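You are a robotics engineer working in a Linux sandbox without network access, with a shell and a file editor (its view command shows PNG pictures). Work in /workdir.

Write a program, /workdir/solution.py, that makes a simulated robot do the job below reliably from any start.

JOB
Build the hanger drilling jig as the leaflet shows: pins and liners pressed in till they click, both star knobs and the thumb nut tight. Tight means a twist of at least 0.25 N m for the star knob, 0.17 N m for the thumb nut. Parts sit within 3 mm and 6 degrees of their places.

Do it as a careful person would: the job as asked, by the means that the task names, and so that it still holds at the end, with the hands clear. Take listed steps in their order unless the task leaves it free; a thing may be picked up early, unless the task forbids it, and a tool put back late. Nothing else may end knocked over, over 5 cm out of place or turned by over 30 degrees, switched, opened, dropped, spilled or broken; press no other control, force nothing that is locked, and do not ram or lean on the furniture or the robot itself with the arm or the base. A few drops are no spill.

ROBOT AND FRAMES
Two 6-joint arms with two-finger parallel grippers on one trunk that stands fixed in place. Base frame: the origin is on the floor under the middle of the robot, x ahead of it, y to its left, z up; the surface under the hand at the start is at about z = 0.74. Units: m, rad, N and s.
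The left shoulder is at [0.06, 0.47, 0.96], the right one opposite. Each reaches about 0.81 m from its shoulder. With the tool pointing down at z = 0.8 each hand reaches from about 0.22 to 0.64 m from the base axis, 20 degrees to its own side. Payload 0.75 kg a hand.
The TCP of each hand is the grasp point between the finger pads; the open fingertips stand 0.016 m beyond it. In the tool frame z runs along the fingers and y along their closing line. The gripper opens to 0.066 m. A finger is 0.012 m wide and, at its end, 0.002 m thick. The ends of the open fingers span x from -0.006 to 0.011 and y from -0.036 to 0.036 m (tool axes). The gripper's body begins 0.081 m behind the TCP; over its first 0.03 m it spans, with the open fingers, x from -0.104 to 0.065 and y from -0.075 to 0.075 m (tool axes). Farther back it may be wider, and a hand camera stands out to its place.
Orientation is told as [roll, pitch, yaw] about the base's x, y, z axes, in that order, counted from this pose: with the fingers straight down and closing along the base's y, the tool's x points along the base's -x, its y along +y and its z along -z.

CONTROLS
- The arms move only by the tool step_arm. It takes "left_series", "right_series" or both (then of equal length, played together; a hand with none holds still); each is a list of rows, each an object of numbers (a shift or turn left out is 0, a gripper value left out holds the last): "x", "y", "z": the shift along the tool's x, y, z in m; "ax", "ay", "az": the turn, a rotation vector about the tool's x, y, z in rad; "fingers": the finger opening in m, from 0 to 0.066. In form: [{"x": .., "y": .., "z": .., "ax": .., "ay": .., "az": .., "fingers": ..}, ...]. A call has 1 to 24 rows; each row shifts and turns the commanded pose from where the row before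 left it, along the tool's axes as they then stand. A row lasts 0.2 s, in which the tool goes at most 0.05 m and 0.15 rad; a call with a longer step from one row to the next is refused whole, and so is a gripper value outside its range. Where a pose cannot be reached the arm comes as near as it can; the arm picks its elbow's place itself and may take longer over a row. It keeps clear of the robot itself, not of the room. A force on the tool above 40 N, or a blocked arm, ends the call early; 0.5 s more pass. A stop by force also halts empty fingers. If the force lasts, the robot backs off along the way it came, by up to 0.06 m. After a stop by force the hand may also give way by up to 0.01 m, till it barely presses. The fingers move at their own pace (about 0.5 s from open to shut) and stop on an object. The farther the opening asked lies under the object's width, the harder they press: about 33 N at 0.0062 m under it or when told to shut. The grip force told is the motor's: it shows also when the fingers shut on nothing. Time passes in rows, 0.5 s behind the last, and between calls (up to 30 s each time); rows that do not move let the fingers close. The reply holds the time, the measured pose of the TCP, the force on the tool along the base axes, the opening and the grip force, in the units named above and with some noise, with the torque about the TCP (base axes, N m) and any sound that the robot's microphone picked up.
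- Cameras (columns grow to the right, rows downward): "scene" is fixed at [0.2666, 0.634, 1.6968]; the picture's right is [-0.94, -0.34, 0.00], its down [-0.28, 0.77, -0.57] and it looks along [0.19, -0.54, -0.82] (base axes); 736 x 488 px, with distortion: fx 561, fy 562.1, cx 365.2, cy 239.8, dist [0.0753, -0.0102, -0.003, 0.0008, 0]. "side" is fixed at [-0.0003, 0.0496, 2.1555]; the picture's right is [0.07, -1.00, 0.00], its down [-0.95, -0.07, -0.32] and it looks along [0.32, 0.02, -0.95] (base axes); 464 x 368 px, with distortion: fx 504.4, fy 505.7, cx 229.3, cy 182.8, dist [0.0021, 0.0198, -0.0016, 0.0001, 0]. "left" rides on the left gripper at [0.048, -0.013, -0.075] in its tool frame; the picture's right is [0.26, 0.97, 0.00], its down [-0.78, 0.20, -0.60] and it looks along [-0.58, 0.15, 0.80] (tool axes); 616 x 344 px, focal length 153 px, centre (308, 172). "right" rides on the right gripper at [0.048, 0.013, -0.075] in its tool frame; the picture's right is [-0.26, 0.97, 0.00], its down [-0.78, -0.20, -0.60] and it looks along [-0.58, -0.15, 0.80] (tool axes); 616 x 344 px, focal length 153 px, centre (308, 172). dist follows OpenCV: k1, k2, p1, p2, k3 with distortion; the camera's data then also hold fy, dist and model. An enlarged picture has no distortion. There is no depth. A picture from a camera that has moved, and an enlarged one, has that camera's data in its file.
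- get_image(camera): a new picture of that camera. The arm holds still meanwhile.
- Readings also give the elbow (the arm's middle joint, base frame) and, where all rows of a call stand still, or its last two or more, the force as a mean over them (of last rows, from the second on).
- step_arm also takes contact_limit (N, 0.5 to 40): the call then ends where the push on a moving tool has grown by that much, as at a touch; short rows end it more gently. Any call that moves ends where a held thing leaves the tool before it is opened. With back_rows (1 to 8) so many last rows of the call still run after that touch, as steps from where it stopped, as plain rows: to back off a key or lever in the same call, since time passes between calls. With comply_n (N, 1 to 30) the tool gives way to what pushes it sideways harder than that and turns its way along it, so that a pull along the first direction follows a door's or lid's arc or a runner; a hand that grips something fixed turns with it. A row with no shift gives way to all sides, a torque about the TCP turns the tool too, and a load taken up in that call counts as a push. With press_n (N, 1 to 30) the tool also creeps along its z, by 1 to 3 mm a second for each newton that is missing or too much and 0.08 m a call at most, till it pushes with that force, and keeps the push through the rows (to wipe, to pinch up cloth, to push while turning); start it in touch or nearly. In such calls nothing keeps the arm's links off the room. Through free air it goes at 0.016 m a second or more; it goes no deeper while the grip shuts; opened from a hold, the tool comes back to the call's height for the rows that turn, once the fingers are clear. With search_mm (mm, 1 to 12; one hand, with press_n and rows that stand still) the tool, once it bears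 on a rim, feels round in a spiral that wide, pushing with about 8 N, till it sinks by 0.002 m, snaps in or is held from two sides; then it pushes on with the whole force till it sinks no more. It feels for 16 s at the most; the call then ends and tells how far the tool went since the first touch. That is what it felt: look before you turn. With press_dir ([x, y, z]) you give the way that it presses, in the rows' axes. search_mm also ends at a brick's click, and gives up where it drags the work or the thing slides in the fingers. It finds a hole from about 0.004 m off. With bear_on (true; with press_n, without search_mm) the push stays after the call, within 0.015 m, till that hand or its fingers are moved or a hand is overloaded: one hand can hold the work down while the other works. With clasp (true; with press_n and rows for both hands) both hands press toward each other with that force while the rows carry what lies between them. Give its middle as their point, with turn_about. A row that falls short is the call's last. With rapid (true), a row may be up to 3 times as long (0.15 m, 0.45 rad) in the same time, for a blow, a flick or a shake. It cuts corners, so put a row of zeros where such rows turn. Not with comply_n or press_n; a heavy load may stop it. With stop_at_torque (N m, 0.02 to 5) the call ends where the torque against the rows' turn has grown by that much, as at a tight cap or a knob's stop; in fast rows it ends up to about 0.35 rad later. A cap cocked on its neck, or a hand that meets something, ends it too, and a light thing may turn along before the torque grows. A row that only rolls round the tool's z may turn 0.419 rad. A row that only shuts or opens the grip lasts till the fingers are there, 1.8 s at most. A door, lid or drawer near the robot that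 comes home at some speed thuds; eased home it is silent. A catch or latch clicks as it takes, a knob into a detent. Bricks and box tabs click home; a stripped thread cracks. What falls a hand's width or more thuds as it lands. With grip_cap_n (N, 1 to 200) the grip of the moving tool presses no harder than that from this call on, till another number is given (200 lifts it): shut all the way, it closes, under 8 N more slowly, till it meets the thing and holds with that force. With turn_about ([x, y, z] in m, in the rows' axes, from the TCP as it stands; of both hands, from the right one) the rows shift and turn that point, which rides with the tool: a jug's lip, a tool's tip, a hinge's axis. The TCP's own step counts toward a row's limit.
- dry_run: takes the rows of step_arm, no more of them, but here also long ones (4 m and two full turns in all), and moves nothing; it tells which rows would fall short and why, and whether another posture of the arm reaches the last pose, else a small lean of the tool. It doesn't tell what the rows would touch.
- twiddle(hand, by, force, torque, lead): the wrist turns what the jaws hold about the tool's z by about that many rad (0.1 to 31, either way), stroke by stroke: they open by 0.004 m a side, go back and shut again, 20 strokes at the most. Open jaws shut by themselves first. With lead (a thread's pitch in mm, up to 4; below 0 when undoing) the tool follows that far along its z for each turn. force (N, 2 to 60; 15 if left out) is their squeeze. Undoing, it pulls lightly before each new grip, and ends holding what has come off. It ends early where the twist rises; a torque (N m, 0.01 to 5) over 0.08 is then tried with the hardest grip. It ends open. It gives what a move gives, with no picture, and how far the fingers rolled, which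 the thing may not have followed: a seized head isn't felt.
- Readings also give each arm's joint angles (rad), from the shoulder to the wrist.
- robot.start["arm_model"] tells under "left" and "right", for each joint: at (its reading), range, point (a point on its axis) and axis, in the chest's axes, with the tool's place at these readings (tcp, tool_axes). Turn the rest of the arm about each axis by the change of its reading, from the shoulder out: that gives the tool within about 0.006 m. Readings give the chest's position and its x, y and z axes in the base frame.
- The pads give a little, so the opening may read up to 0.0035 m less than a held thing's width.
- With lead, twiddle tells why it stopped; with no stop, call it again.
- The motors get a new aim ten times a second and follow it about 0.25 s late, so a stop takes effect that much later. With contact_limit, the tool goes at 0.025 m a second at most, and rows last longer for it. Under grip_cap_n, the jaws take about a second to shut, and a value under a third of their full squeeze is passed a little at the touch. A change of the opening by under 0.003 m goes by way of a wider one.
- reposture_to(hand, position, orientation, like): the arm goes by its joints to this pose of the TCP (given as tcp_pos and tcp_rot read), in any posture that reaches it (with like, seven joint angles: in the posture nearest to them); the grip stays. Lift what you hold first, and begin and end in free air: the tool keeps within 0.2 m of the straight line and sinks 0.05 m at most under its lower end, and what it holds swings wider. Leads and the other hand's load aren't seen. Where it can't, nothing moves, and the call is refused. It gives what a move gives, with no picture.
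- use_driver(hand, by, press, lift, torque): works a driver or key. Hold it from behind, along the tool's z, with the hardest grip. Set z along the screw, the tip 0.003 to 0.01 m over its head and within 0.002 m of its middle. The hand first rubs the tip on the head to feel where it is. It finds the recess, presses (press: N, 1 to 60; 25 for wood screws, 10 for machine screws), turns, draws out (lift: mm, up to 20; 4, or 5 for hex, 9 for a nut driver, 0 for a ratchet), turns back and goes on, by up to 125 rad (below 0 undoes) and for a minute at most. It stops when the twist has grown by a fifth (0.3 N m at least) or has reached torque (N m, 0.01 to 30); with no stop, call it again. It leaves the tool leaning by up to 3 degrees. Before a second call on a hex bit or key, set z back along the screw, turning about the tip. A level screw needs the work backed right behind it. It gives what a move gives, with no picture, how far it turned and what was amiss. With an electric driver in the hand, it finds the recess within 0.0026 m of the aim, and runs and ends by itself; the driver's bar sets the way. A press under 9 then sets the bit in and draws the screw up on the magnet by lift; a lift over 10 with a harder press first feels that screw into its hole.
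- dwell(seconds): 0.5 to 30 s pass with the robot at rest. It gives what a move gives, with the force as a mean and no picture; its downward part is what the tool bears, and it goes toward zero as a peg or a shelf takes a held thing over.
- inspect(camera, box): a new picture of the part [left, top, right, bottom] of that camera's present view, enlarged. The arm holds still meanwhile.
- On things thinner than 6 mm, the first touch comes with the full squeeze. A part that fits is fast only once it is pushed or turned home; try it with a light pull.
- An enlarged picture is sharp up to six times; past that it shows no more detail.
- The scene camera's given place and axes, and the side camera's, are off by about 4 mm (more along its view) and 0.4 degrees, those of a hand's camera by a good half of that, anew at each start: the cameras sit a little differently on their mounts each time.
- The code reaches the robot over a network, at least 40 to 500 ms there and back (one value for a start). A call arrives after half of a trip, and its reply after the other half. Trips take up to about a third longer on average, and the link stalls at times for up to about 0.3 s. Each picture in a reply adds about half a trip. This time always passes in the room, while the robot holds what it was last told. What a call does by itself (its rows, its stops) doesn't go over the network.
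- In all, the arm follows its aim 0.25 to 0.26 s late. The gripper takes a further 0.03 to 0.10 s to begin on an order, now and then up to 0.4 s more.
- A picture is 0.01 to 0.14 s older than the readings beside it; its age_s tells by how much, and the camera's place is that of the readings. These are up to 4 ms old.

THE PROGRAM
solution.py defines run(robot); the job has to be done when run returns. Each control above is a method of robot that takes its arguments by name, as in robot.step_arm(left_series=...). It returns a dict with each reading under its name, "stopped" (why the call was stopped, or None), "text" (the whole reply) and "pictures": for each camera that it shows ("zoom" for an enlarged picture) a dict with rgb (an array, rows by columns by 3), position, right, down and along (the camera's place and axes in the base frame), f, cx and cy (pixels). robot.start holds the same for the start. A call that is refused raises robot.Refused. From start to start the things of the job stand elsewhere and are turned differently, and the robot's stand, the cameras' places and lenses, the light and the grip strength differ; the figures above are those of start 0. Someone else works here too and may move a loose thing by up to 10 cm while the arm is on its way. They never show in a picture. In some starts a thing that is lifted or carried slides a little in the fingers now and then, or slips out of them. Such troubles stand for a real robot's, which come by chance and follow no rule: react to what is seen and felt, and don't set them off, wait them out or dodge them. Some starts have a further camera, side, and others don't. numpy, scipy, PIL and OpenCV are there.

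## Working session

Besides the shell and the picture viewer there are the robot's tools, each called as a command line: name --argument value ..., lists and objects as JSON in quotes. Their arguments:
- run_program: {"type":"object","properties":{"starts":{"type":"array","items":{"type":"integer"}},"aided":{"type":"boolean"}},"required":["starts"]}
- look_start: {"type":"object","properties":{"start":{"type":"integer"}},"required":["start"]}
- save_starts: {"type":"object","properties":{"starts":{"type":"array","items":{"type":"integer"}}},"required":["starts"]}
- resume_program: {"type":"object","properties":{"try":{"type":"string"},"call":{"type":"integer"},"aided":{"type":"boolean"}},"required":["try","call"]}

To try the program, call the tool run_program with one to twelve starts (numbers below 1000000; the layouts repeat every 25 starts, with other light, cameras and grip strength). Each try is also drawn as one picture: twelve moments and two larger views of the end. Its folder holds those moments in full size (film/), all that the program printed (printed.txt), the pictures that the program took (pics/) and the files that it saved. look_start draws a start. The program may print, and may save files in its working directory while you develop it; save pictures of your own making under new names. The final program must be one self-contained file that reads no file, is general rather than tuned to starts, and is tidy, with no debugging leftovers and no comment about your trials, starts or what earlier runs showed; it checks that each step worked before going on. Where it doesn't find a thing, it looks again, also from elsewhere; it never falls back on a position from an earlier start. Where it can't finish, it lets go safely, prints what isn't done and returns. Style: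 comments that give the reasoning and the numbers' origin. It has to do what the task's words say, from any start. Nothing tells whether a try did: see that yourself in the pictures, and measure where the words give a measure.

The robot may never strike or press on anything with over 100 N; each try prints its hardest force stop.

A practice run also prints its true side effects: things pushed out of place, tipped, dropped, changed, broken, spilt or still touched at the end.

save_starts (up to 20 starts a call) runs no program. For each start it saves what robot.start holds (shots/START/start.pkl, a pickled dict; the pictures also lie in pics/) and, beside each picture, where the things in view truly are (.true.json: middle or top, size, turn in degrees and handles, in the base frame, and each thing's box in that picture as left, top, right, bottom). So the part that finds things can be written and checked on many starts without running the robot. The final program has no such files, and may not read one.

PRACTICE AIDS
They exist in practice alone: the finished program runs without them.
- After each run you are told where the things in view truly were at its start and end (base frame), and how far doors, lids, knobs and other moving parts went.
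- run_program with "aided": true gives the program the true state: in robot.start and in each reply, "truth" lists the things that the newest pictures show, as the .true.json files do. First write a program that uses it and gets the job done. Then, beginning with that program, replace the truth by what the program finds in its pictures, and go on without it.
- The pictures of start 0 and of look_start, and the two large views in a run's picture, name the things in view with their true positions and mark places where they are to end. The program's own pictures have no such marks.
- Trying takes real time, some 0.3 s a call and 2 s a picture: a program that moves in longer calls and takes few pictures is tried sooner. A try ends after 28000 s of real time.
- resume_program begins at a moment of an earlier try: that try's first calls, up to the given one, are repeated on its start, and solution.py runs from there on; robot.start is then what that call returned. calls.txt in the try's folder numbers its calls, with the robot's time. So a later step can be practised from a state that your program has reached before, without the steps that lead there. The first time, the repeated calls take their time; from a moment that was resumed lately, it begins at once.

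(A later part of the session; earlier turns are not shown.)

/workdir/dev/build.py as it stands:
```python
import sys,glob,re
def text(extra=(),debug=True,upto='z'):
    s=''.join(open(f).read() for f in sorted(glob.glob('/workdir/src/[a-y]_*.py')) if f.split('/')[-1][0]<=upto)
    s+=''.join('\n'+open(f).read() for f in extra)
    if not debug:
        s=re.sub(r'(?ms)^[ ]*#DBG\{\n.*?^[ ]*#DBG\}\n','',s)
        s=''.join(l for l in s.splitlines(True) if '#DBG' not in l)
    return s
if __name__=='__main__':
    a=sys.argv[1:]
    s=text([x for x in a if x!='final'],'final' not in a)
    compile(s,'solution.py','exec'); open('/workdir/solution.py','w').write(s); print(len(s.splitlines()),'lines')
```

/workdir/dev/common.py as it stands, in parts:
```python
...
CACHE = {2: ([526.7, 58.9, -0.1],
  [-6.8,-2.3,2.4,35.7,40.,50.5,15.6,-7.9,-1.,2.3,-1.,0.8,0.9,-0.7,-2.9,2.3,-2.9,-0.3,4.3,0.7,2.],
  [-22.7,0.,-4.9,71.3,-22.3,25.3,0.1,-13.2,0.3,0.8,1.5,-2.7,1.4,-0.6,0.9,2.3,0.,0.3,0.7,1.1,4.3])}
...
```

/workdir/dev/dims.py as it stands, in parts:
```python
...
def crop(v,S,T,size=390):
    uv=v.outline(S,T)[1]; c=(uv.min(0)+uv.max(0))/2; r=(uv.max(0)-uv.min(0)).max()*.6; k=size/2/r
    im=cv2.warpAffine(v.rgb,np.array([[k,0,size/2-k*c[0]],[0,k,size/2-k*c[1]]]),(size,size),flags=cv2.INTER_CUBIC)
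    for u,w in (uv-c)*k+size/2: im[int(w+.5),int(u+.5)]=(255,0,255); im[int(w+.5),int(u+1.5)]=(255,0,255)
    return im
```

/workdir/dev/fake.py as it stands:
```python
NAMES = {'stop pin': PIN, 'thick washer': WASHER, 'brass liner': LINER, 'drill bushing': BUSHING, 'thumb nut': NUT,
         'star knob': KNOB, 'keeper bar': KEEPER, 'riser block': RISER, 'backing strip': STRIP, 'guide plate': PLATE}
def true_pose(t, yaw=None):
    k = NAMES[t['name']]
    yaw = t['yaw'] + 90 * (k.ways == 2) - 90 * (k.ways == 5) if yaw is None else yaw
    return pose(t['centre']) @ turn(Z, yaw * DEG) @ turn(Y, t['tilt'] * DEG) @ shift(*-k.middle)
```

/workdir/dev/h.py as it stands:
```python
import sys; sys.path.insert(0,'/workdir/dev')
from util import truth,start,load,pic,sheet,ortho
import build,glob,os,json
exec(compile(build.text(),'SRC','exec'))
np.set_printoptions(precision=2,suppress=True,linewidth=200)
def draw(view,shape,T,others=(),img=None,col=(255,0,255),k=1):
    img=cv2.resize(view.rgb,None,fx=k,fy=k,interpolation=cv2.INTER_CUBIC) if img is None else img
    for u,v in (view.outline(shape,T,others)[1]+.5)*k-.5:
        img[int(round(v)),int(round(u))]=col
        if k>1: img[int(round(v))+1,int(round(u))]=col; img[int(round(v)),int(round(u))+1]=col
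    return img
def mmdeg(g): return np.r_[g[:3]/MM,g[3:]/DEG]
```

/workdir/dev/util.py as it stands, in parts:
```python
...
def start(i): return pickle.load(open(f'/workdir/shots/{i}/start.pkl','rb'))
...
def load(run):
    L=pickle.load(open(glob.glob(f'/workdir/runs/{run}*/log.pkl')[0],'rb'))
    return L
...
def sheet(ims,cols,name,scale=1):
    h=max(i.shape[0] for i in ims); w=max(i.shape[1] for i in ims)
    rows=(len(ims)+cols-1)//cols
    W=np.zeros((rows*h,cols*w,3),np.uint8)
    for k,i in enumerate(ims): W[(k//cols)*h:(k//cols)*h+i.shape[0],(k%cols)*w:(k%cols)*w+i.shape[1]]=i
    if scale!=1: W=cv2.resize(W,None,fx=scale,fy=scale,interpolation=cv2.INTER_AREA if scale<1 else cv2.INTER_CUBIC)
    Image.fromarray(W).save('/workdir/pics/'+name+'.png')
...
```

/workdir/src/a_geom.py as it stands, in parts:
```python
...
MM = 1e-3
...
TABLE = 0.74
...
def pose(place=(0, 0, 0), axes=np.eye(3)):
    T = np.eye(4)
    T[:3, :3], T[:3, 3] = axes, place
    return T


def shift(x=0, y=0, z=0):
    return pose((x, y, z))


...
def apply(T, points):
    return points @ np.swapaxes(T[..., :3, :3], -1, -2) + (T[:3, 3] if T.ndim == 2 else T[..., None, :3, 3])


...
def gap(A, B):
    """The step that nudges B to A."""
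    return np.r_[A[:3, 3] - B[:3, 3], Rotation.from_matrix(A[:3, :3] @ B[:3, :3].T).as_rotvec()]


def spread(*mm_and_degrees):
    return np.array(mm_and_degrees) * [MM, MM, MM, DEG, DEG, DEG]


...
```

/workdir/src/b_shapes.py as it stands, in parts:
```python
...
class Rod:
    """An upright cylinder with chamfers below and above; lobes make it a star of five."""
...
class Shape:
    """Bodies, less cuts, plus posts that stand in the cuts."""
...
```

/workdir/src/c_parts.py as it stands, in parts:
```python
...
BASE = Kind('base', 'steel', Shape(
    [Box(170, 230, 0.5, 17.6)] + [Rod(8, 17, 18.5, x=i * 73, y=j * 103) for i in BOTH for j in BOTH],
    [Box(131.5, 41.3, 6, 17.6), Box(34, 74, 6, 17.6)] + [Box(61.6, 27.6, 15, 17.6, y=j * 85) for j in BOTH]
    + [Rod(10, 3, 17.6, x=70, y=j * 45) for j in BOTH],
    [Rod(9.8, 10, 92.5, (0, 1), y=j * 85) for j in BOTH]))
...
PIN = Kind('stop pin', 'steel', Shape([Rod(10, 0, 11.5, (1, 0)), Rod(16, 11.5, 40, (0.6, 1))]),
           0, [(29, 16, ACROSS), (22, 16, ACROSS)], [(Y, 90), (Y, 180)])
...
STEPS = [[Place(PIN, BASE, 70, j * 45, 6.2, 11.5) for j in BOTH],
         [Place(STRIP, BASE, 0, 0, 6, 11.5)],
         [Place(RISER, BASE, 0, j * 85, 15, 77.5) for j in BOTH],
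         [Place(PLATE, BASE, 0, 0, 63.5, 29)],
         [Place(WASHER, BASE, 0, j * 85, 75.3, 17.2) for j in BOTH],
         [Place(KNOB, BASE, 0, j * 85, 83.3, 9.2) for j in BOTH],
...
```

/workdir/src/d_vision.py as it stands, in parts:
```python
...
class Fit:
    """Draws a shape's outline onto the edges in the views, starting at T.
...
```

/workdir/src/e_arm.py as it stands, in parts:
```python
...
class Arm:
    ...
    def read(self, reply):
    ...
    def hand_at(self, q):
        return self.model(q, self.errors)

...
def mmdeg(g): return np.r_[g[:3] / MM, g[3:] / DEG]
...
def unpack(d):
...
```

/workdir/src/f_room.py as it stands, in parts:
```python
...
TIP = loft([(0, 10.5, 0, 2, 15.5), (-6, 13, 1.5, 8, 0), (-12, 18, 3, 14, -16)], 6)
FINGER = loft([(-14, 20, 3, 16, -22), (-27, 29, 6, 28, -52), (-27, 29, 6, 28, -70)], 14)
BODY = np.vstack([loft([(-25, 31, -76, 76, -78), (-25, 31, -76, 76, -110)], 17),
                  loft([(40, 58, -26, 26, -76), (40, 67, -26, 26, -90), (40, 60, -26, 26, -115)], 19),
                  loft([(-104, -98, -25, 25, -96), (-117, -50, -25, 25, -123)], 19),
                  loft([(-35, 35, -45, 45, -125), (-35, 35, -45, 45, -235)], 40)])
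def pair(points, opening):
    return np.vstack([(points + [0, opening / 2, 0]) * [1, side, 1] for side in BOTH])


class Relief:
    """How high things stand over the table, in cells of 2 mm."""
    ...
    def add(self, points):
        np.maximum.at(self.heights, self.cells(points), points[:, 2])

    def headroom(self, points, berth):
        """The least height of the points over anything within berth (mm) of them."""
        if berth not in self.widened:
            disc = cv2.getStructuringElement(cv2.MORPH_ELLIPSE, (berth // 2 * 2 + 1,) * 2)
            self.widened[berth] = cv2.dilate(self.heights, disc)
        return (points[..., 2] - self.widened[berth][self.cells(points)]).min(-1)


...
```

run_program --starts '[2]' --aided true

```text
start 2: the program ran to its end; ended at 111 s after 145 calls; force stops 0; side effects: none; picture: runs/023_start2/film.png
truly, at the start (base frame, m): backing strip middle [0.324, 0.209, 0.746], turned 70.0 degrees; guide plate middle [0.532, 0.259, 0.758], turned -15.0 degrees; riser block middle [0.297, 0.369, 0.764], turned -29.0 degrees; thick washer middle [0.324, -0.042, 0.744], turned 168.0 degrees; drill bushing middle [0.336, 0.109, 0.758], turned 138.0 degrees; riser block middle [0.32, 0.285, 0.764], turned -82.0 degrees; thick washer middle [0.317, -0.207, 0.744], turned -135.0 degrees; drill bushing middle [0.331, -0.272, 0.758], turned 37.0 degrees; keeper bar middle [0.398, -0.076, 0.751], turned -11.0 degrees; stop pin middle [0.382, 0.136, 0.76], turned 83.0 degrees; star knob middle [0.514, -0.273, 0.754], turned -38.0 degrees; brass liner middle [0.4, -0.178, 0.75], turned -135.0 degrees; stop pin middle [0.483, -0.071, 0.76], turned 0.0 degrees; star knob middle [0.317, 0.017, 0.754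], turned 98.0 degrees; brass liner middle [0.371, 0.005, 0.75], turned -107.0 degrees; thumb nut middle [0.324, -0.131, 0.749], turned 83.0 degrees
truly, at the end (base frame, m): backing strip middle [0.324, 0.209, 0.746], turned 70.0 degrees; guide plate middle [0.532, 0.259, 0.758], turned -15.0 degrees; riser block middle [0.297, 0.369, 0.764], turned -29.0 degrees; thick washer middle [0.324, -0.042, 0.744], turned 168.0 degrees; drill bushing middle [0.336, 0.109, 0.758], turned 138.0 degrees; riser block middle [0.32, 0.285, 0.764], turned -82.0 degrees; thick washer middle [0.317, -0.207, 0.744], turned -135.0 degrees; drill bushing middle [0.331, -0.272, 0.758], turned 37.0 degrees; keeper bar middle [0.398, -0.076, 0.751], turned -11.0 degrees; stop pin middle [0.569, 0.122, 0.766], turned 72.0 degrees; star knob middle [0.514, -0.273, 0.754], turned -38.0 degrees; brass liner middle [0.4, -0.178, 0.75], turned -135.0 degrees; stop pin middle [0.591, 0.025, 0.769], turned 12.0 degrees; star knob middle [0.317, 0.017, 0.754], turned 98.0 degrees; brass liner middle [0.371, 0.005, 0.75], turned -107.0 degrees; thumb nut middle [0.324, -0.131, 0.749], turned 83.0 degrees
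-0.1  0.3  0.1] 0.73 151 opening 14.6
  84.8   holder [ 0.6  0.5  0.1  0.  -0.   0.1] 0.87 54
  84.8 ==== lateral 0
  89.0     peck [-0. -0.] [ 1.6 -1.1 10.3 -0.4 -0.5 -0. ] F [-4.8  4.8  4.5] M [2.1 1.9 0.3] w 14.6
  92.2     peck [-0. -0.] [ 0.2 -0.8  8.1  0.  -0.1 -0.2] F [-5.7  5.8  7.2] M [2.8 3.4 0.5] w 14.6
  92.2    truth [0.59, 0.025, 0.776] 14.0 1
  93.3     F [0. 0. 0.] [ 1.1 -1.1  4.5 -0.2 -0.3 -0.1] F [-11.2  11.8   8. ] M [2.7 2.2 0. ] w 14.6
  93.3    truth [0.591, 0.025, 0.772] 14.0 2
  94.5     F [ 0.  0. -3.] [ 1.2 -1.2  3.9 -0.4 -0.3  0.3] F [-9.1  9.   9.6] M [-0.3  0.6 -0.6] w 14.6
  94.5    truth [0.591, 0.025, 0.772] 15.0 2
  95.6     F [ 0.  0. -6.] [ 1.1 -1.4  3.4 -0.6  0.3  0.6] F [-3.3  3.4 10.3] M [1.7 0.3 0.4] w 14.6
  95.6    truth [0.591, 0.025, 0.771] 15.0 2
  96.7     F [ 0.  0. -9.] [ 0.9 -1.5  2.3 -0.6  0.4  0.8] F [ 2.6 -1.9 11.8] M [0.9 0.8 0. ] w 14.6
  96.7    truth [0.591, 0.025, 0.77] 15.0 3
  97.8     F [  0.   0. -12.] [ 0.8 -1.5  1.7 -0.9  0.8  1.2] F [ 4.3 -3.1 13. ] M [ 0.1 -1.3 -0.2] w 14.6
  97.8    truth [0.591, 0.025, 0.77] 16.0 3
  99.0    >> None ['heard: snap']
  99.0     F [  0.   0. -15.] [-1.5 -0.9 -2.3 -0.9  1.6  1.2] F [-2.4  3.  13.5] M [-3.1 -4.1 -0.5] w 14.6
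  99.0    truth [0.59, 0.026, 0.766] 15.0 2
 100.3     F [0 0 0] [-0.2 -0.5 -1.9 -0.1  0.6  0.5] F [-3.9  4.   4.9] M [2.7 3.7 2.2] w 14.6
 100.3    truth [0.59, 0.025, 0.766] 14.0 0
 101.4     F [0 0 4] [-0.  -0.3 -1.5  0.1  0.2 -0. ] F [ 12.7 -13.5  -9. ] M [1.6 3.3 2.1] w 14.6
 101.4    truth [0.59, 0.025, 0.766] 14.0 0
 102.6     F [0 0 8] [ 0.2 -0.2 -1.4  0.3 -0.3 -0.7] F [ 14.8 -16.2 -12.7] M [2.5 4.  2.1] w 14.6
 102.6    truth [0.59, 0.025, 0.766] 13.0 0
 103.7     F [ 0  0 12] [ 1.5 -0.6 -0.5  0.7 -1.2 -1.3] F [ 11.4 -13.6 -15.4] M [4.1 4.3 1.5] w 14.6
 103.7    truth [0.59, 0.025, 0.767] 12.0 2
 104.8     F [ 0  0 16] [ 2.  -0.7  0.   1.  -1.5 -1.5] F [ 10.2 -11.  -18.3] M [3.4 4.6 1.6] w 14.6
 104.8    truth [0.591, 0.024, 0.767] 12.0 3
 106.0     F [ 0  0 20] [ 3.5 -1.3  1.2  0.9 -2.1 -1.9] F [ 13.9 -15.8 -21.6] M [5.3 5.6 2.5] w 14.6
 106.0    truth [0.591, 0.024, 0.768] 12.0 5
 107.1     F [ 0  0 24] [ 4.6 -1.8  1.9  0.9 -2.6 -2.2] F [  9.4 -12.5 -23.2] M [6.  5.9 2.1] w 14.6
 107.1    truth [0.592, 0.024, 0.768] 11.0 7
 108.6     F [0 0 0] [ 2.5 -2.2  1.5 -0.8 -0.7 -0.1] F [-0.3  0.7 -0.4] M [-2.6 -3.  -0.2] w 14.6
 108.6    truth [0.591, 0.025, 0.769] 12.0 5
 110.8    truth [0.591, 0.025, 0.769] 12.0 4
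 110.8 real seconds 230
```

```bash
cd /workdir; cat runs/023_start2/printed.txt | cut -c1-190
```

```text
   7.1 pick stop pin left lean 20 q [ 0.7  0.4  1.8  0.4  0.6 -1.1] seen [-0.4 -1.  -1.6 -0.2 -0.1  0. ] 0.65
   9.7   gripped 14.6 32.9 off [-0.1  0.1  1.2 -0.1  0.   0.1]
  10.9   place cost 0.6
  13.7   held [-0.7 -0.   0.2  1.   1.  -0.6] 0.70 122 opening 14.6
  13.7   holder [ 0.1  0.4  0.1  0.  -0.  -0. ] 0.86 265
  13.7 ==== lateral 0
  16.7     peck [-0. -0.] [ 0.4 -0.6  7.8 -0.2 -0.1 -0.1] F [-9.2  6.6  3.9] M [0.5 1.8 0.5] w 14.6
  16.7    truth [0.59, 0.115, 0.776] 130.0 1
  17.8     F [0. 0. 0.] [ 0.5 -1.   3.8 -0.3 -0.4 -0.1] F [ 3.3 -2.4  7. ] M [ 1.1  2.7 -0.2] w 14.6
  17.8    truth [0.59, 0.115, 0.772] 130.0 1
  18.9     F [ 0.  0. -3.] [ 0.6 -1.   3.3 -0.3 -0.4 -0.1] F [-9.2  6.4  9.5] M [-0.8 -1.7  0. ] w 14.6
  18.9    truth [0.59, 0.115, 0.771] 130.0 1
  20.1     F [ 0.  0. -6.] [ 0.7 -0.9  2.3 -0.2 -0.3 -0.1] F [-7.4  6.1 10.5] M [-1.6 -1.8 -0.4] w 14.6
  20.1    truth [0.59, 0.115, 0.77] 130.0 1
  21.2     F [ 0.  0. -9.] [ 0.  -0.9  1.5 -0.1 -0.  -0.1] F [-2.6  3.  12.6] M [-0.9 -1.1 -0.2] w 14.6
  21.2    truth [0.59, 0.115, 0.77] 130.0 1
  22.3    >> None ['heard: snap']
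  22.3     F [  0.   0. -12.] [-1.  -0.1 -2.2 -0.1  0.3  0. ] F [ 8.4 -5.3 13.6] M [1.6 1.2 1.3] w 14.6
  22.3    truth [0.589, 0.116, 0.766] 131.0 3
  23.4     F [0 0 0] [-1.1  0.2 -1.9 -0.   0.3  0. ] F [-3.7  2.   5.6] M [2.3 2.1 0.1] w 14.6
  23.4    truth [0.589, 0.115, 0.766] 131.0 3
  24.6     F [0 0 4] [-1.3  0.5 -1.7  0.4  0.1 -0.1] F [ -7.9   5.9 -10.8] M [-1.2 -1.4 -0.8] w 14.6
  24.6    truth [0.589, 0.115, 0.766] 131.0 3
  25.7     F [0 0 8] [-0.9  0.2 -1.2  0.3  0.  -0.1] F [ -4.4   3.1 -11.8] M [2.  2.6 0.1] w 14.6
  25.7    truth [0.59, 0.115, 0.767] 131.0 2
  26.9     F [ 0  0 12] [ 1.  -1.2  1.4 -0.  -0.3 -0.1] F [-10.5   7.5 -14.1] M [ 0.7 -0.1  0.2] w 14.6
  26.9    truth [0.591, 0.115, 0.769] 132.0 3
  28.0    >> None ['heard: pop']
  28.0     F [ 0  0 16] [ 20.2 -13.5  37.1  -2.6  -4.7  -0.1] F [ 7.1 -5.7 -5.2] M [0.2 1.3 0.2] w 14.6
  28.0    truth [0.607, 0.105, 0.804] 133.0 10
  28.0 ==== lateral -6
  33.2     peck [-0. -0.] [ 1.1 -0.1 10.3 -0.  -0.2 -0.2] F [-12.4   8.8   8.3] M [ 0.7 -0.1  0.4] w 14.6
  37.0     peck [-0.5 -0. ] [ 1.4 -1.1 10.1 -0.4 -0.5  0.1] F [-8.2  5.1  6.9] M [2.1 1.9 0.1] w 14.6
  40.1     peck [-0.5 -0. ] [ 1.8 -1.5 10.2 -0.4 -0.6  0. ] F [ 5.7 -5.6  8.7] M [2.  2.9 0.5] w 14.6
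  44.0     peck [-0.5 -0. ] [ 0.5  0.1 10.5 -0.1 -0.3 -0.1] F [-3.5  3.7  6.1] M [ 1.8  2.  -0.5] w 14.6
  44.0 not entered
  44.0    truth [0.588, 0.117, 0.778] 133.0 15
  45.2     F [-5.   3.4  0. ] [ 0.7 -0.3 10.3 -0.2 -0.3 -0. ] F [ 0.4 -0.3 10. ] M [-1.6 -0.3  0.3] w 14.6
  45.2    truth [0.588, 0.117, 0.778] 133.0 15
  46.3     F [-5.   3.4 -3. ] [ 0.4 -0.2 10.2 -0.1  0.2  0. ] F [-4.7  3.4 13.4] M [-1.7 -2.4  0.5] w 14.6
  46.3    truth [0.588, 0.117, 0.778] 133.0 16
  47.5     F [-5.   3.4 -6. ] [ 0.5 -0.3 10.  -0.2  0.1  0.1] F [ 5.5 -2.7 15.5] M [-1.3 -1.1 -0.3] w 14.6
  47.5    truth [0.588, 0.117, 0.778] 133.0 16
  48.6     F [-5.   3.4 -9. ] [-0.5  0.5  9.4  0.   0.4  0.1] F [ 3.5 -2.  20.2] M [-1.3 -0.1  0.1] w 14.6
  48.6    truth [0.587, 0.118, 0.778] 133.0 14
  49.7     F [ -5.    3.4 -12. ] [-6.6  4.3  2.9  0.9  1.6  0.2] F [ 4.2 -2.1 20.3] M [-0.4  0.1 -0.1] w 15.0
  49.7    truth [0.583, 0.121, 0.778] 133.0 1
  50.9     F [ -5.    3.4 -15. ] [-7.6  4.8 -0.6  0.8  2.   0.2] F [ 2.9 -1.6 19.9] M [-0.1 -1.   0.4] w 14.6
  50.9    truth [0.583, 0.121, 0.778] 133.0 1
  52.0     F [ -5.    3.4 -18. ] [-10.1   6.3  -5.9   1.2   2.7   0.2] F [ 9.9 -7.  19.1] M [0.7 2.  0.2] w 14.6
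  52.0    truth [0.581, 0.122, 0.778] 133.0 3
  53.2     F [ -5.    3.4 -22. ] [-10.9   6.4  -6.9   1.2   2.9   0.4] F [ 13.9 -10.   24.6] M [1.7 3.5 0.4] w 14.6
  53.2    truth [0.58, 0.122, 0.778] 133.0 5
  54.5     F [0 0 0] [-10.3   7.   -6.2   1.3   2.1  -0. ] F [-12.5   8.4  12.8] M [-1.4  1.   0.1] w 14.6
  54.5    truth [0.581, 0.122, 0.779] 133.0 5
  55.6     F [0 0 4] [ 2.6 -1.7  6.7 -0.5 -0.7  0. ] F [ 0.   0.  -5.8] M [0.2 1.9 0.5] w 14.6
  55.6    truth [0.592, 0.114, 0.791] 133.0 8
  56.8     F [0 0 8] [10.7 -6.3 18.2 -1.3 -2.4 -0.1] F [11.1 -8.  -5.6] M [1.2 1.  0.5] w 14.6
  56.8    truth [0.6, 0.11, 0.804] 133.0 11
  56.8 ==== lateral 6
  61.3     peck [-0. -0.] [-2.3  0.5  2.2 -0.1  0.5  0.1] F [-0.8  0.6  2.6] M [0.5 0.2 1. ] w 14.6
  61.3    truth [0.588, 0.116, 0.784] 133.0 8
  62.5     F [ 5.  -3.4  0. ] [ 4.8 -3.2  1.5 -0.9 -1.3  0.1] F [-8.2  5.8  2.1] M [0.9 1.4 0.3] w 14.6
  62.5    truth [0.594, 0.113, 0.783] 133.0 10
  63.6     F [ 5.  -3.4 -3. ] [ 4.  -1.9 -2.1 -0.7 -1.1  0. ] F [ 3.4 -1.3  2.8] M [ 0.2  0.7 -0.4] w 14.6
  63.6    truth [0.593, 0.114, 0.78] 133.0 10
  64.7     F [ 5.  -3.4 -6. ] [ 3.4 -1.6 -3.  -0.7 -0.9  0.1] F [-5.7  5.4  4.1] M [2.2 3.9 0.4] w 14.6
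  64.7    truth [0.593, 0.114, 0.779] 133.0 10
  65.9     F [ 5.  -3.4 -9. ] [ 3.5 -1.8 -3.1 -0.8 -0.7  0.2] F [11.6 -7.8  7.8] M [ 5.8 10.6  0.5] w 14.6
  65.9    truth [0.593, 0.114, 0.779] 133.0 10
  67.0     F [  5.   -3.4 -12. ] [ 3.4 -1.8 -3.2 -0.8 -0.7  0.2] F [-0.6  0.1  9.8] M [ 4.9  9.1 -0.1] w 14.6
  67.0    truth [0.593, 0.115, 0.779] 133.0 10
  68.1     F [  5.   -3.4 -15. ] [ 3.3 -1.5 -3.5 -0.8 -0.6  0.4] F [ 4.2 -1.2 12.9] M [ 5.9 13.8 -0.5] w 14.6
  68.1    truth [0.593, 0.115, 0.779] 134.0 10
  69.3     F [  5.   -3.4 -18. ] [ 3.  -1.7 -3.6 -0.9 -0.4  0.5] F [ 9.  -4.  14.5] M [ 7.5 17.1 -0.6] w 14.6
  69.3    truth [0.593, 0.115, 0.778] 134.0 10
  70.5     F [  5.   -3.4 -22. ] [ 2.6 -1.7 -3.9 -1.  -0.2  0.7] F [ 5.7 -3.  15.3] M [ 9.5 19.5  1.9] w 14.6
  70.5    truth [0.592, 0.115, 0.778] 134.0 9
  71.8     F [0 0 0] [ 1.9 -0.4 -3.3 -0.5 -0.2  0.5] F [ 5.  -3.6  1.9] M [1.3 3.7 1.3] w 14.6
  71.8    truth [0.592, 0.116, 0.779] 134.0 9
  72.9     F [0 0 4] [ 5.8 -2.9  8.3 -0.8 -0.8  0.2] F [-0.7  0.1 -6.4] M [-0.6 -0.6  0.9] w 14.6
  72.9    truth [0.595, 0.113, 0.79] 134.0 10
  75.1    truth [0.569, 0.122, 0.766] 72.0 90
  77.5 pick stop pin left lean 40 q [ 1.   0.9  1.  -0.3  0.4  0.3] seen [-0.5 -0.7 -1.4 -0.3 -0.5  0. ] 0.57
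  80.6   gripped 14.6 33.0 off [-0.2  1.7 -0.9  0.1  0.2  0.2]
  81.8   place cost 2.3
  84.8   held [-0.2 -0.  -1.6 -0.1  0.3  0.1] 0.73 151 opening 14.6
  84.8   holder [ 0.6  0.5  0.1  0.  -0.   0.1] 0.87 54
  84.8 ==== lateral 0
  89.0     peck [-0. -0.] [ 1.6 -1.1 10.3 -0.4 -0.5 -0. ] F [-4.8  4.8  4.5] M [2.1 1.9 0.3] w 14.6
  92.2     peck [-0. -0.] [ 0.2 -0.8  8.1  0.  -0.1 -0.2] F [-5.7  5.8  7.2] M [2.8 3.4 0.5] w 14.6
  92.2    truth [0.59, 0.025, 0.776] 14.0 1
  93.3     F [0. 0. 0.] [ 1.1 -1.1  4.5 -0.2 -0.3 -0.1] F [-11.2  11.8   8. ] M [2.7 2.2 0. ] w 14.6
  93.3    truth [0.591, 0.025, 0.772] 14.0 2
  94.5     F [ 0.  0. -3.] [ 1.2 -1.2  3.9 -0.4 -0.3  0.3] F [-9.1  9.   9.6] M [-0.3  0.6 -0.6] w 14.6
  94.5    truth [0.591, 0.025, 0.772] 15.0 2
  95.6     F [ 0.  0. -6.] [ 1.1 -1.4  3.4 -0.6  0.3  0.6] F [-3.3  3.4 10.3] M [1.7 0.3 0.4] w 14.6
  95.6    truth [0.591, 0.025, 0.771] 15.0 2
  96.7     F [ 0.  0. -9.] [ 0.9 -1.5  2.3 -0.6  0.4  0.8] F [ 2.6 -1.9 11.8] M [0.9 0.8 0. ] w 14.6
  96.7    truth [0.591, 0.025, 0.77] 15.0 3
  97.8     F [  0.   0. -12.] [ 0.8 -1.5  1.7 -0.9  0.8  1.2] F [ 4.3 -3.1 13. ] M [ 0.1 -1.3 -0.2] w 14.6
  97.8    truth [0.591, 0.025, 0.77] 16.0 3
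  99.0    >> None ['heard: snap']
  99.0     F [  0.   0. -15.] [-1.5 -0.9 -2.3 -0.9  1.6  1.2] F [-2.4  3.  13.5] M [-3.1 -4.1 -0.5] w 14.6
  99.0    truth [0.59, 0.026, 0.766] 15.0 2
 100.3     F [0 0 0] [-0.2 -0.5 -1.9 -0.1  0.6  0.5] F [-3.9  4.   4.9] M [2.7 3.7 2.2] w 14.6
 100.3    truth [0.59, 0.025, 0.766] 14.0 0
 101.4     F [0 0 4] [-0.  -0.3 -1.5  0.1  0.2 -0. ] F [ 12.7 -13.5  -9. ] M [1.6 3.3 2.1] w 14.6
 101.4    truth [0.59, 0.025, 0.766] 14.0 0
 102.6     F [0 0 8] [ 0.2 -0.2 -1.4  0.3 -0.3 -0.7] F [ 14.8 -16.2 -12.7] M [2.5 4.  2.1] w 14.6
 102.6    truth [0.59, 0.025, 0.766] 13.0 0
 103.7     F [ 0  0 12] [ 1.5 -0.6 -0.5  0.7 -1.2 -1.3] F [ 11.4 -13.6 -15.4] M [4.1 4.3 1.5] w 14.6
 103.7    truth [0.59, 0.025, 0.767] 12.0 2
 104.8     F [ 0  0 16] [ 2.  -0.7  0.   1.  -1.5 -1.5] F [ 10.2 -11.  -18.3] M [3.4 4.6 1.6] w 14.6
 104.8    truth [0.591, 0.024, 0.767] 12.0 3
 106.0     F [ 0  0 20] [ 3.5 -1.3  1.2  0.9 -2.1 -1.9] F [ 13.9 -15.8 -21.6] M [5.3 5.6 2.5] w 14.6
 106.0    truth [0.591, 0.024, 0.768] 12.0 5
 107.1     F [ 0  0 24] [ 4.6 -1.8  1.9  0.9 -2.6 -2.2] F [  9.4 -12.5 -23.2] M [6.  5.9 2.1] w 14.6
 107.1    truth [0.592, 0.024, 0.768] 11.0 7
 108.6     F [0 0 0] [ 2.5 -2.2  1.5 -0.8 -0.7 -0.1] F [-0.3  0.7 -0.4] M [-2.6 -3.  -0.2] w 14.6
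 108.6    truth [0.591, 0.025, 0.769] 12.0 5
 110.8    truth [0.591, 0.025, 0.769] 12.0 4
 110.8 real seconds 230
```

```bash
cd /workdir; cat > /tmp/a.py <<'E'
exec(open('/workdir/dev/h.py').read())
exec(open('/workdir/dev/fake.py').read()); exec(open('/workdir/dev/common.py').read())
L=load('023')
class R: start=start(2)
arm=Arm(R,'left'); arm.errors=np.array(CACHE[2][1])*1e-3
base=shift(.5267,.0589,.74)
for e in L:
    if e['tag']=='swing' and 14<e['t']<62:
        T=arm.hand_at(e['got']); last=T
print(last, 'lean',np.degrees(np.arccos(-last[2,2])))
e=[e for e in L if e['tag']=='held'][0]
v=unpack(e['view']); held=inv(arm.hand_at(v.q))@e['was']
goal=base@STEPS[0][1].T
T=last.copy(); T[:3,3]+=goal[:3,3]+np.array([3.5,-1.8,-3.1])*MM-(last@held)[:3,3]
print(T)
for y in(.085,-.085):
    top=apply(base,np.array([0,y,.0925])); print('stud top in tool',apply(inv(T),top)/MM)
rel=Relief(); rel.add(apply(base,BASE.skin))
for n,p in(('tip',pair(TIP,.016)),('finger',pair(FINGER,.016)),('body',BODY)):
    print(n,[round(rel.headroom(apply(T,p),b)/MM,1) for b in(2,8,12,20)])
E
python3 /tmp/a.py
```

```text
[[-0.77  0.58  0.29  0.6 ]
 [ 0.54  0.82 -0.2   0.1 ]
 [-0.35  0.   -0.94  0.8 ]
 [ 0.    0.    0.    1.  ]] lean 20.515624026840303
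[[-0.77  0.58  0.29  0.6 ]
 [ 0.54  0.82 -0.2   0.1 ]
 [-0.35  0.   -0.94  0.78]
 [ 0.    0.    0.    1.  ]]
stud top in tool [ 62.73  -7.91 -74.82]
stud top in tool [ -28.93 -146.98  -40.79]
tip [np.float64(9.3), np.float64(9.3), np.float64(9.3), np.float64(9.3)]
finger [np.float64(41.1), np.float64(41.1), np.float64(41.1), np.float64(41.1)]
body [np.float64(2.9), np.float64(2.9), np.float64(2.9), np.float64(2.8)]
```

```bash
cd /workdir; cat dev/dims.py; cat > /tmp/a.py <<'E'
exec(open('/workdir/dev/h.py').read())
from collections import Counter
for r in ('015','016','017','018','019','020','021','022','023'):
    try: L=load(r)
    except Exception as e: print(r,e); continue
    print(r,dict(Counter((e['tag'],e.get('kind')) for e in L if 'view' in e or 'views' in e)))
E
python3 /tmp/a.py
```

```text
exec(open('/workdir/dev/h.py').read())
import inspect as _i
from scipy.spatial import cKDTree
def fit_dims(make,views,T,free,dims=None,iters=6):
    D={k:p.default for k,p in _i.signature(make).parameters.items()}; D.update(dims or {})
    Ts=[T]*len(views); sig=spread(1.,1.,1.,.3,.3,1)
    for it in range(iters):
        S=make(**D); S2=[make(**{**D,k:D[k]+.004}) for k in free]
        Hs=np.eye(len(free))/1.5**2; g=np.zeros(len(free)); scs=[]
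        T=Fit(views,S,T,spread(5,5,1,.3,.3,10),reaches=(12,8)).T
        for i,v in enumerate(views):
            f=Fit([v],S,T,sig,reaches=(12,6,4)); Ts[i]=f.T; scs.append(f.score)
            P,uv,n=v.outline(S,f.T); J=v.slopes(P,n,f.T[:3,3]); le=apply(inv(f.T),v.T[:3,3]); Pl=apply(inv(f.T),P); K=[]
            for s2 in S2:
                A=np.vstack([s2.all_points,s2.edges(le)[0]]); dd,ii=cKDTree(A).query(Pl)
                K.append(np.where(dd<2e-5,((v.pixel(apply(f.T,A[ii]))-uv)*n).sum(1)/.004,0))
            K=np.array(K).T
            s,where=v.edges_across(uv,n,8); w=s*np.exp(-where**2/(2*(3.5 if it<2 else 1.5)**2)); r=(w*where).sum(1)/(w.sum(1)+1e-9); c=w.sum(1)/(w.sum(1)+.3)/4
            A=(J.T*c)@J+np.diag(sig**-2.); B=(J.T*c)@K
            Hs+=(K.T*c)@K-B.T@np.linalg.solve(A,B); g+=K.T@(c*r)-B.T@np.linalg.solve(A,J.T@(c*r)-gap(f.T,T)/sig**2)
        for k,x in zip(free,np.linalg.solve(Hs,g)): D[k]=D[k]+x
    print(make.__name__,{k:round(float(x),2) for k,x in D.items()},np.round(scs,2),mmdeg(gap(T,np.eye(4)))[:5])
    return D,Ts
def crop(v,S,T,size=390):
    uv=v.outline(S,T)[1]; c=(uv.min(0)+uv.max(0))/2; r=(uv.max(0)-uv.min(0)).max()*.6; k=size/2/r
    im=cv2.warpAffine(v.rgb,np.array([[k,0,size/2-k*c[0]],[0,k,size/2-k*c[1]]]),(size,size),flags=cv2.INTER_CUBIC)
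    for u,w in (uv-c)*k+size/2: im[int(w+.5),int(u+.5)]=(255,0,255); im[int(w+.5),int(u+1.5)]=(255,0,255)
    return im
015 {('cal', None): 16, ('close', None): 28}
016 {('pick', 'stop pin'): 1, ('held', 'stop pin'): 4, ('jig', None): 1, ('end', 'stop pin'): 1}
017 {}
018 {('pick', 'stop pin'): 2, ('held', 'stop pin'): 2, ('jig', None): 9, ('end', 'stop pin'): 2, ('pick', 'backing strip'): 1, ('held', 'backing strip'): 1, ('end', 'backing strip'): 1, ('pick', 'riser'): 2, ('held', 'riser'): 2, ('end', 'riser'): 2, ('pick', 'guide plate'): 1, ('held', 'guide plate'): 1, ('end', 'guide plate'): 1, ('pick', 'washer'): 3, ('held', 'washer'): 3, ('end', 'washer'): 2, ('pick', 'star knob'): 1, ('held', 'star knob'): 1}
019 {('pick', 'star knob'): 1, ('held', 'star knob'): 1}
020 {('pick', 'stop pin'): 1, ('held', 'stop pin'): 3, ('holder', 'base'): 3}
021 {('pick', 'stop pin'): 1}
022 {('held', 'stop pin'): 1}
023 {('pick', 'stop pin'): 2, ('held', 'stop pin'): 2, ('holder', 'base'): 2}
```

```bash
cd /workdir; cat > /tmp/a.py <<'E'
exec(open('/workdir/dev/dims.py').read())
def pin(d0=10,h0=11.5,d1=16,h1=40,c0=1,c1=.6,c2=1,c2z=1):
    r=Rod(d1,h0,h1,(c1,c2)); r.z[-2]=(h1-c2z)*MM
    return Shape([Rod(d0,0,h0,(c0,0)),r])
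V=[]
for r in('018','020','021','023'):
    V+=[(unpack(e['view']),e['T']) for e in load(r) if e['tag']=='pick' and e['kind']=='stop pin']
H=[]
for r in('018','020','022','023'):
    H+=[(unpack(e['view']),e['T']) for e in load(r) if e['tag']=='held' and e['kind']=='stop pin'][:1]
ims=[]
for v,T in V[:4]+H:
    f=Fit([v],PIN.shape,T,spread(5,5,5,1,1,1),reaches=(8,4))
    print(mmdeg(gap(f.T,T)),f.T[2,3],f.score)
    v.rgb=np.clip(255*(v.rgb/255.)**.6,0,255).astype(np.uint8)
    ims.append(crop(v,PIN.shape,f.T))
sheet(ims,4,'a')
E
python3 /tmp/a.py
```

```text
[-0.04  0.02  0.21 -0.33 -0.38 -0.  ] 0.7395511402878726 0.6048173864471366
[ 0.01 -0.27 -0.66  0.43  0.03  0.  ] 0.7380641353931089 0.618914950168418
[ 0.08 -0.35 -0.9   0.52  0.26  0.  ] 0.7377244211785319 0.643741799865633
[ 0.08 -0.33 -0.9   0.56  0.24  0.  ] 0.7376581161663875 0.6532844805990324
[-0.06  0.05  0.03  0.22  0.03 -0.01] 0.7709856925894797 0.6706125240532766
[ 0.06 -0.03 -0.12  0.08  0.15 -0.  ] 0.7837897143643499 0.6957704361016388
[ 0.07 -0.2  -0.3   0.28  0.01 -0.01] 0.7670122262496457 0.6890699247775034
[-0.01  0.02 -0.17  0.38  0.57 -0.02] 0.7836000536254395 0.7000734978083246
```

View /workdir/pics/a.png

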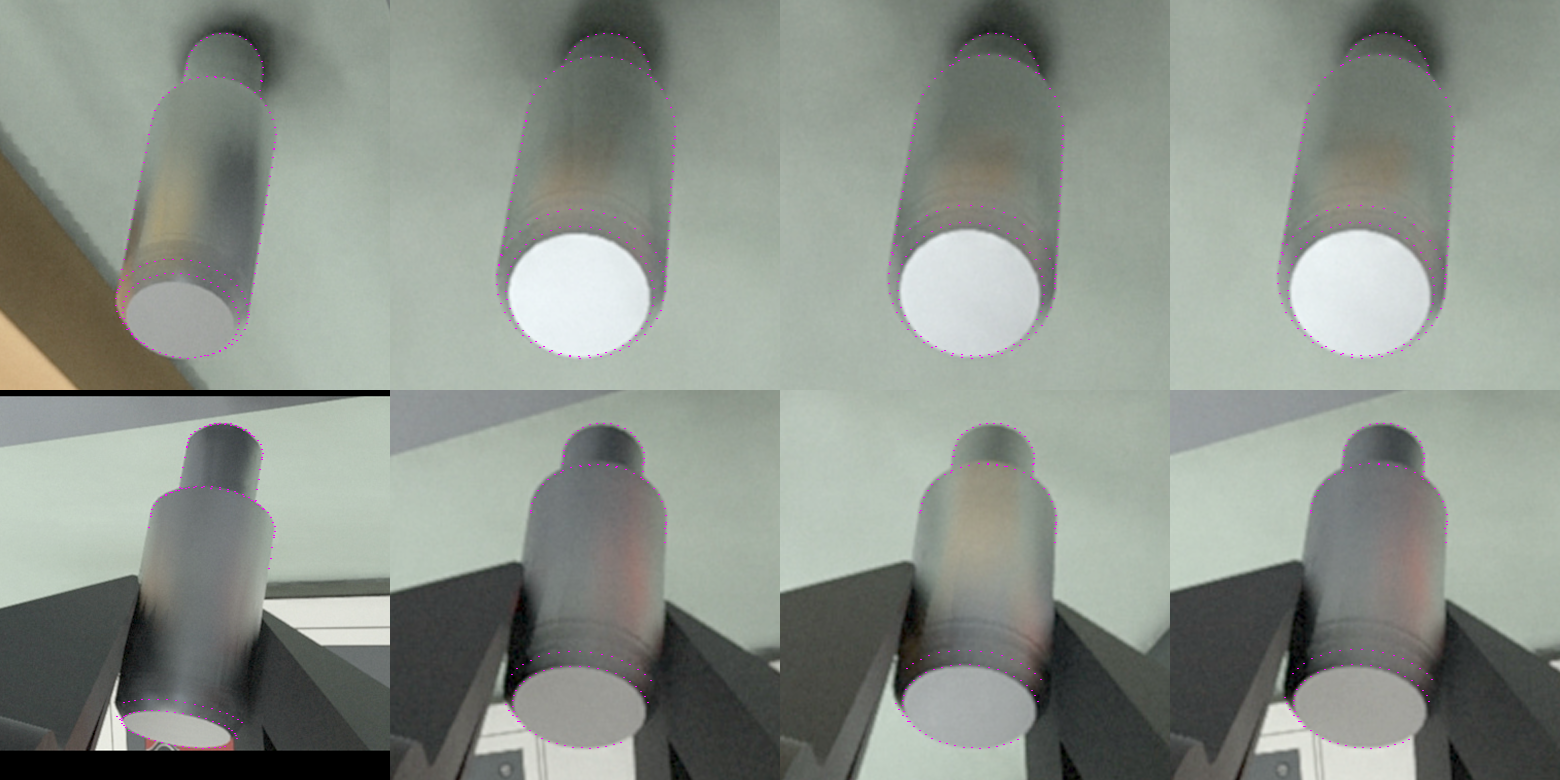

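```bash
cd /workdir; cat >> /tmp/a.py <<'E'
print()
for c2,c2z,h1,d1 in [(1,1,40,16),(1.2,1.2,40,16),(1.3,1.3,40,16),(1.2,1.2,39.5,16),(1.2,1.2,40,15.8),(1.5,1.5,40,16),(1.2,2,40,16),(1.2,1.2,40.5,16),(1.2,1.2,39,16)]:
    S=pin(c2=c2,c2z=c2z,h1=h1,d1=d1); out=[]
    for v,T in V:
        T=pose(np.r_[T[:2,3],TABLE]); f=Fit([v],S,T,spread(5,5,5,.2,.2,1),reaches=(8,6,4,4)); out.append(((f.T[2,3]-TABLE)/MM,f.score))
    o2=[]
    for v,T in H:
        f=Fit([v],S,T,spread(5,5,5,2,2,1),reaches=(8,6,4,4)); o2.append((np.dot(f.T[:3,3]-T[:3,3],v.T[:3,2])/MM,f.score))
    print(c2,c2z,h1,d1,np.array(out).T[0],np.mean(out,0)[1].round(3),np.array(o2).T[0],np.mean(o2,0)[1].round(3))
E
python3 /tmp/a.py | tail -9
```

```text
1 1 40 16 [-0.96 -1.84 -2.12 -2.22 -2.07 -2.  ] 0.62 [-0.09  0.11  0.38  0.11] 0.689
1.2 1.2 40 16 [-0.52 -1.43 -1.76 -1.88 -1.69 -1.58] 0.672 [-0.16 -0.47 -0.17 -0.34] 0.756
1.3 1.3 40 16 [-0.37 -1.04 -1.37 -1.48 -1.3  -1.4 ] 0.716 [-0.2  -0.84 -0.52 -0.67] 0.783
1.2 1.2 39.5 16 [ 0.31 -0.57 -0.9  -0.99 -0.82 -0.56] 0.641 [-1.33 -1.24 -1.04 -1.09] 0.705
1.2 1.2 40 15.8 [-0.04 -0.44 -0.75 -0.86 -0.69 -1.04] 0.672 [-0.37 -1.1  -0.77 -0.96] 0.747
1.5 1.5 40 16 [ 0.   -0.17 -0.47 -0.59 -0.43 -0.76] 0.727 [-0.29 -1.62 -1.42 -1.5 ] 0.8
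1.2 2 40 16 [-0.36 -0.97 -1.23 -1.39 -1.14 -1.27] 0.687 [-0.17 -0.51 -0.32 -0.48] 0.759
1.2 1.2 40.5 16 [-1.45 -2.29 -2.58 -2.69 -2.53 -2.65] 0.685 [1.08 0.41 0.74 0.51] 0.781
1.2 1.2 39 16 [0.86 0.47 0.19 0.17 0.38 0.31] 0.599 [-2.13 -1.84 -1.71 -1.69] 0.678
```

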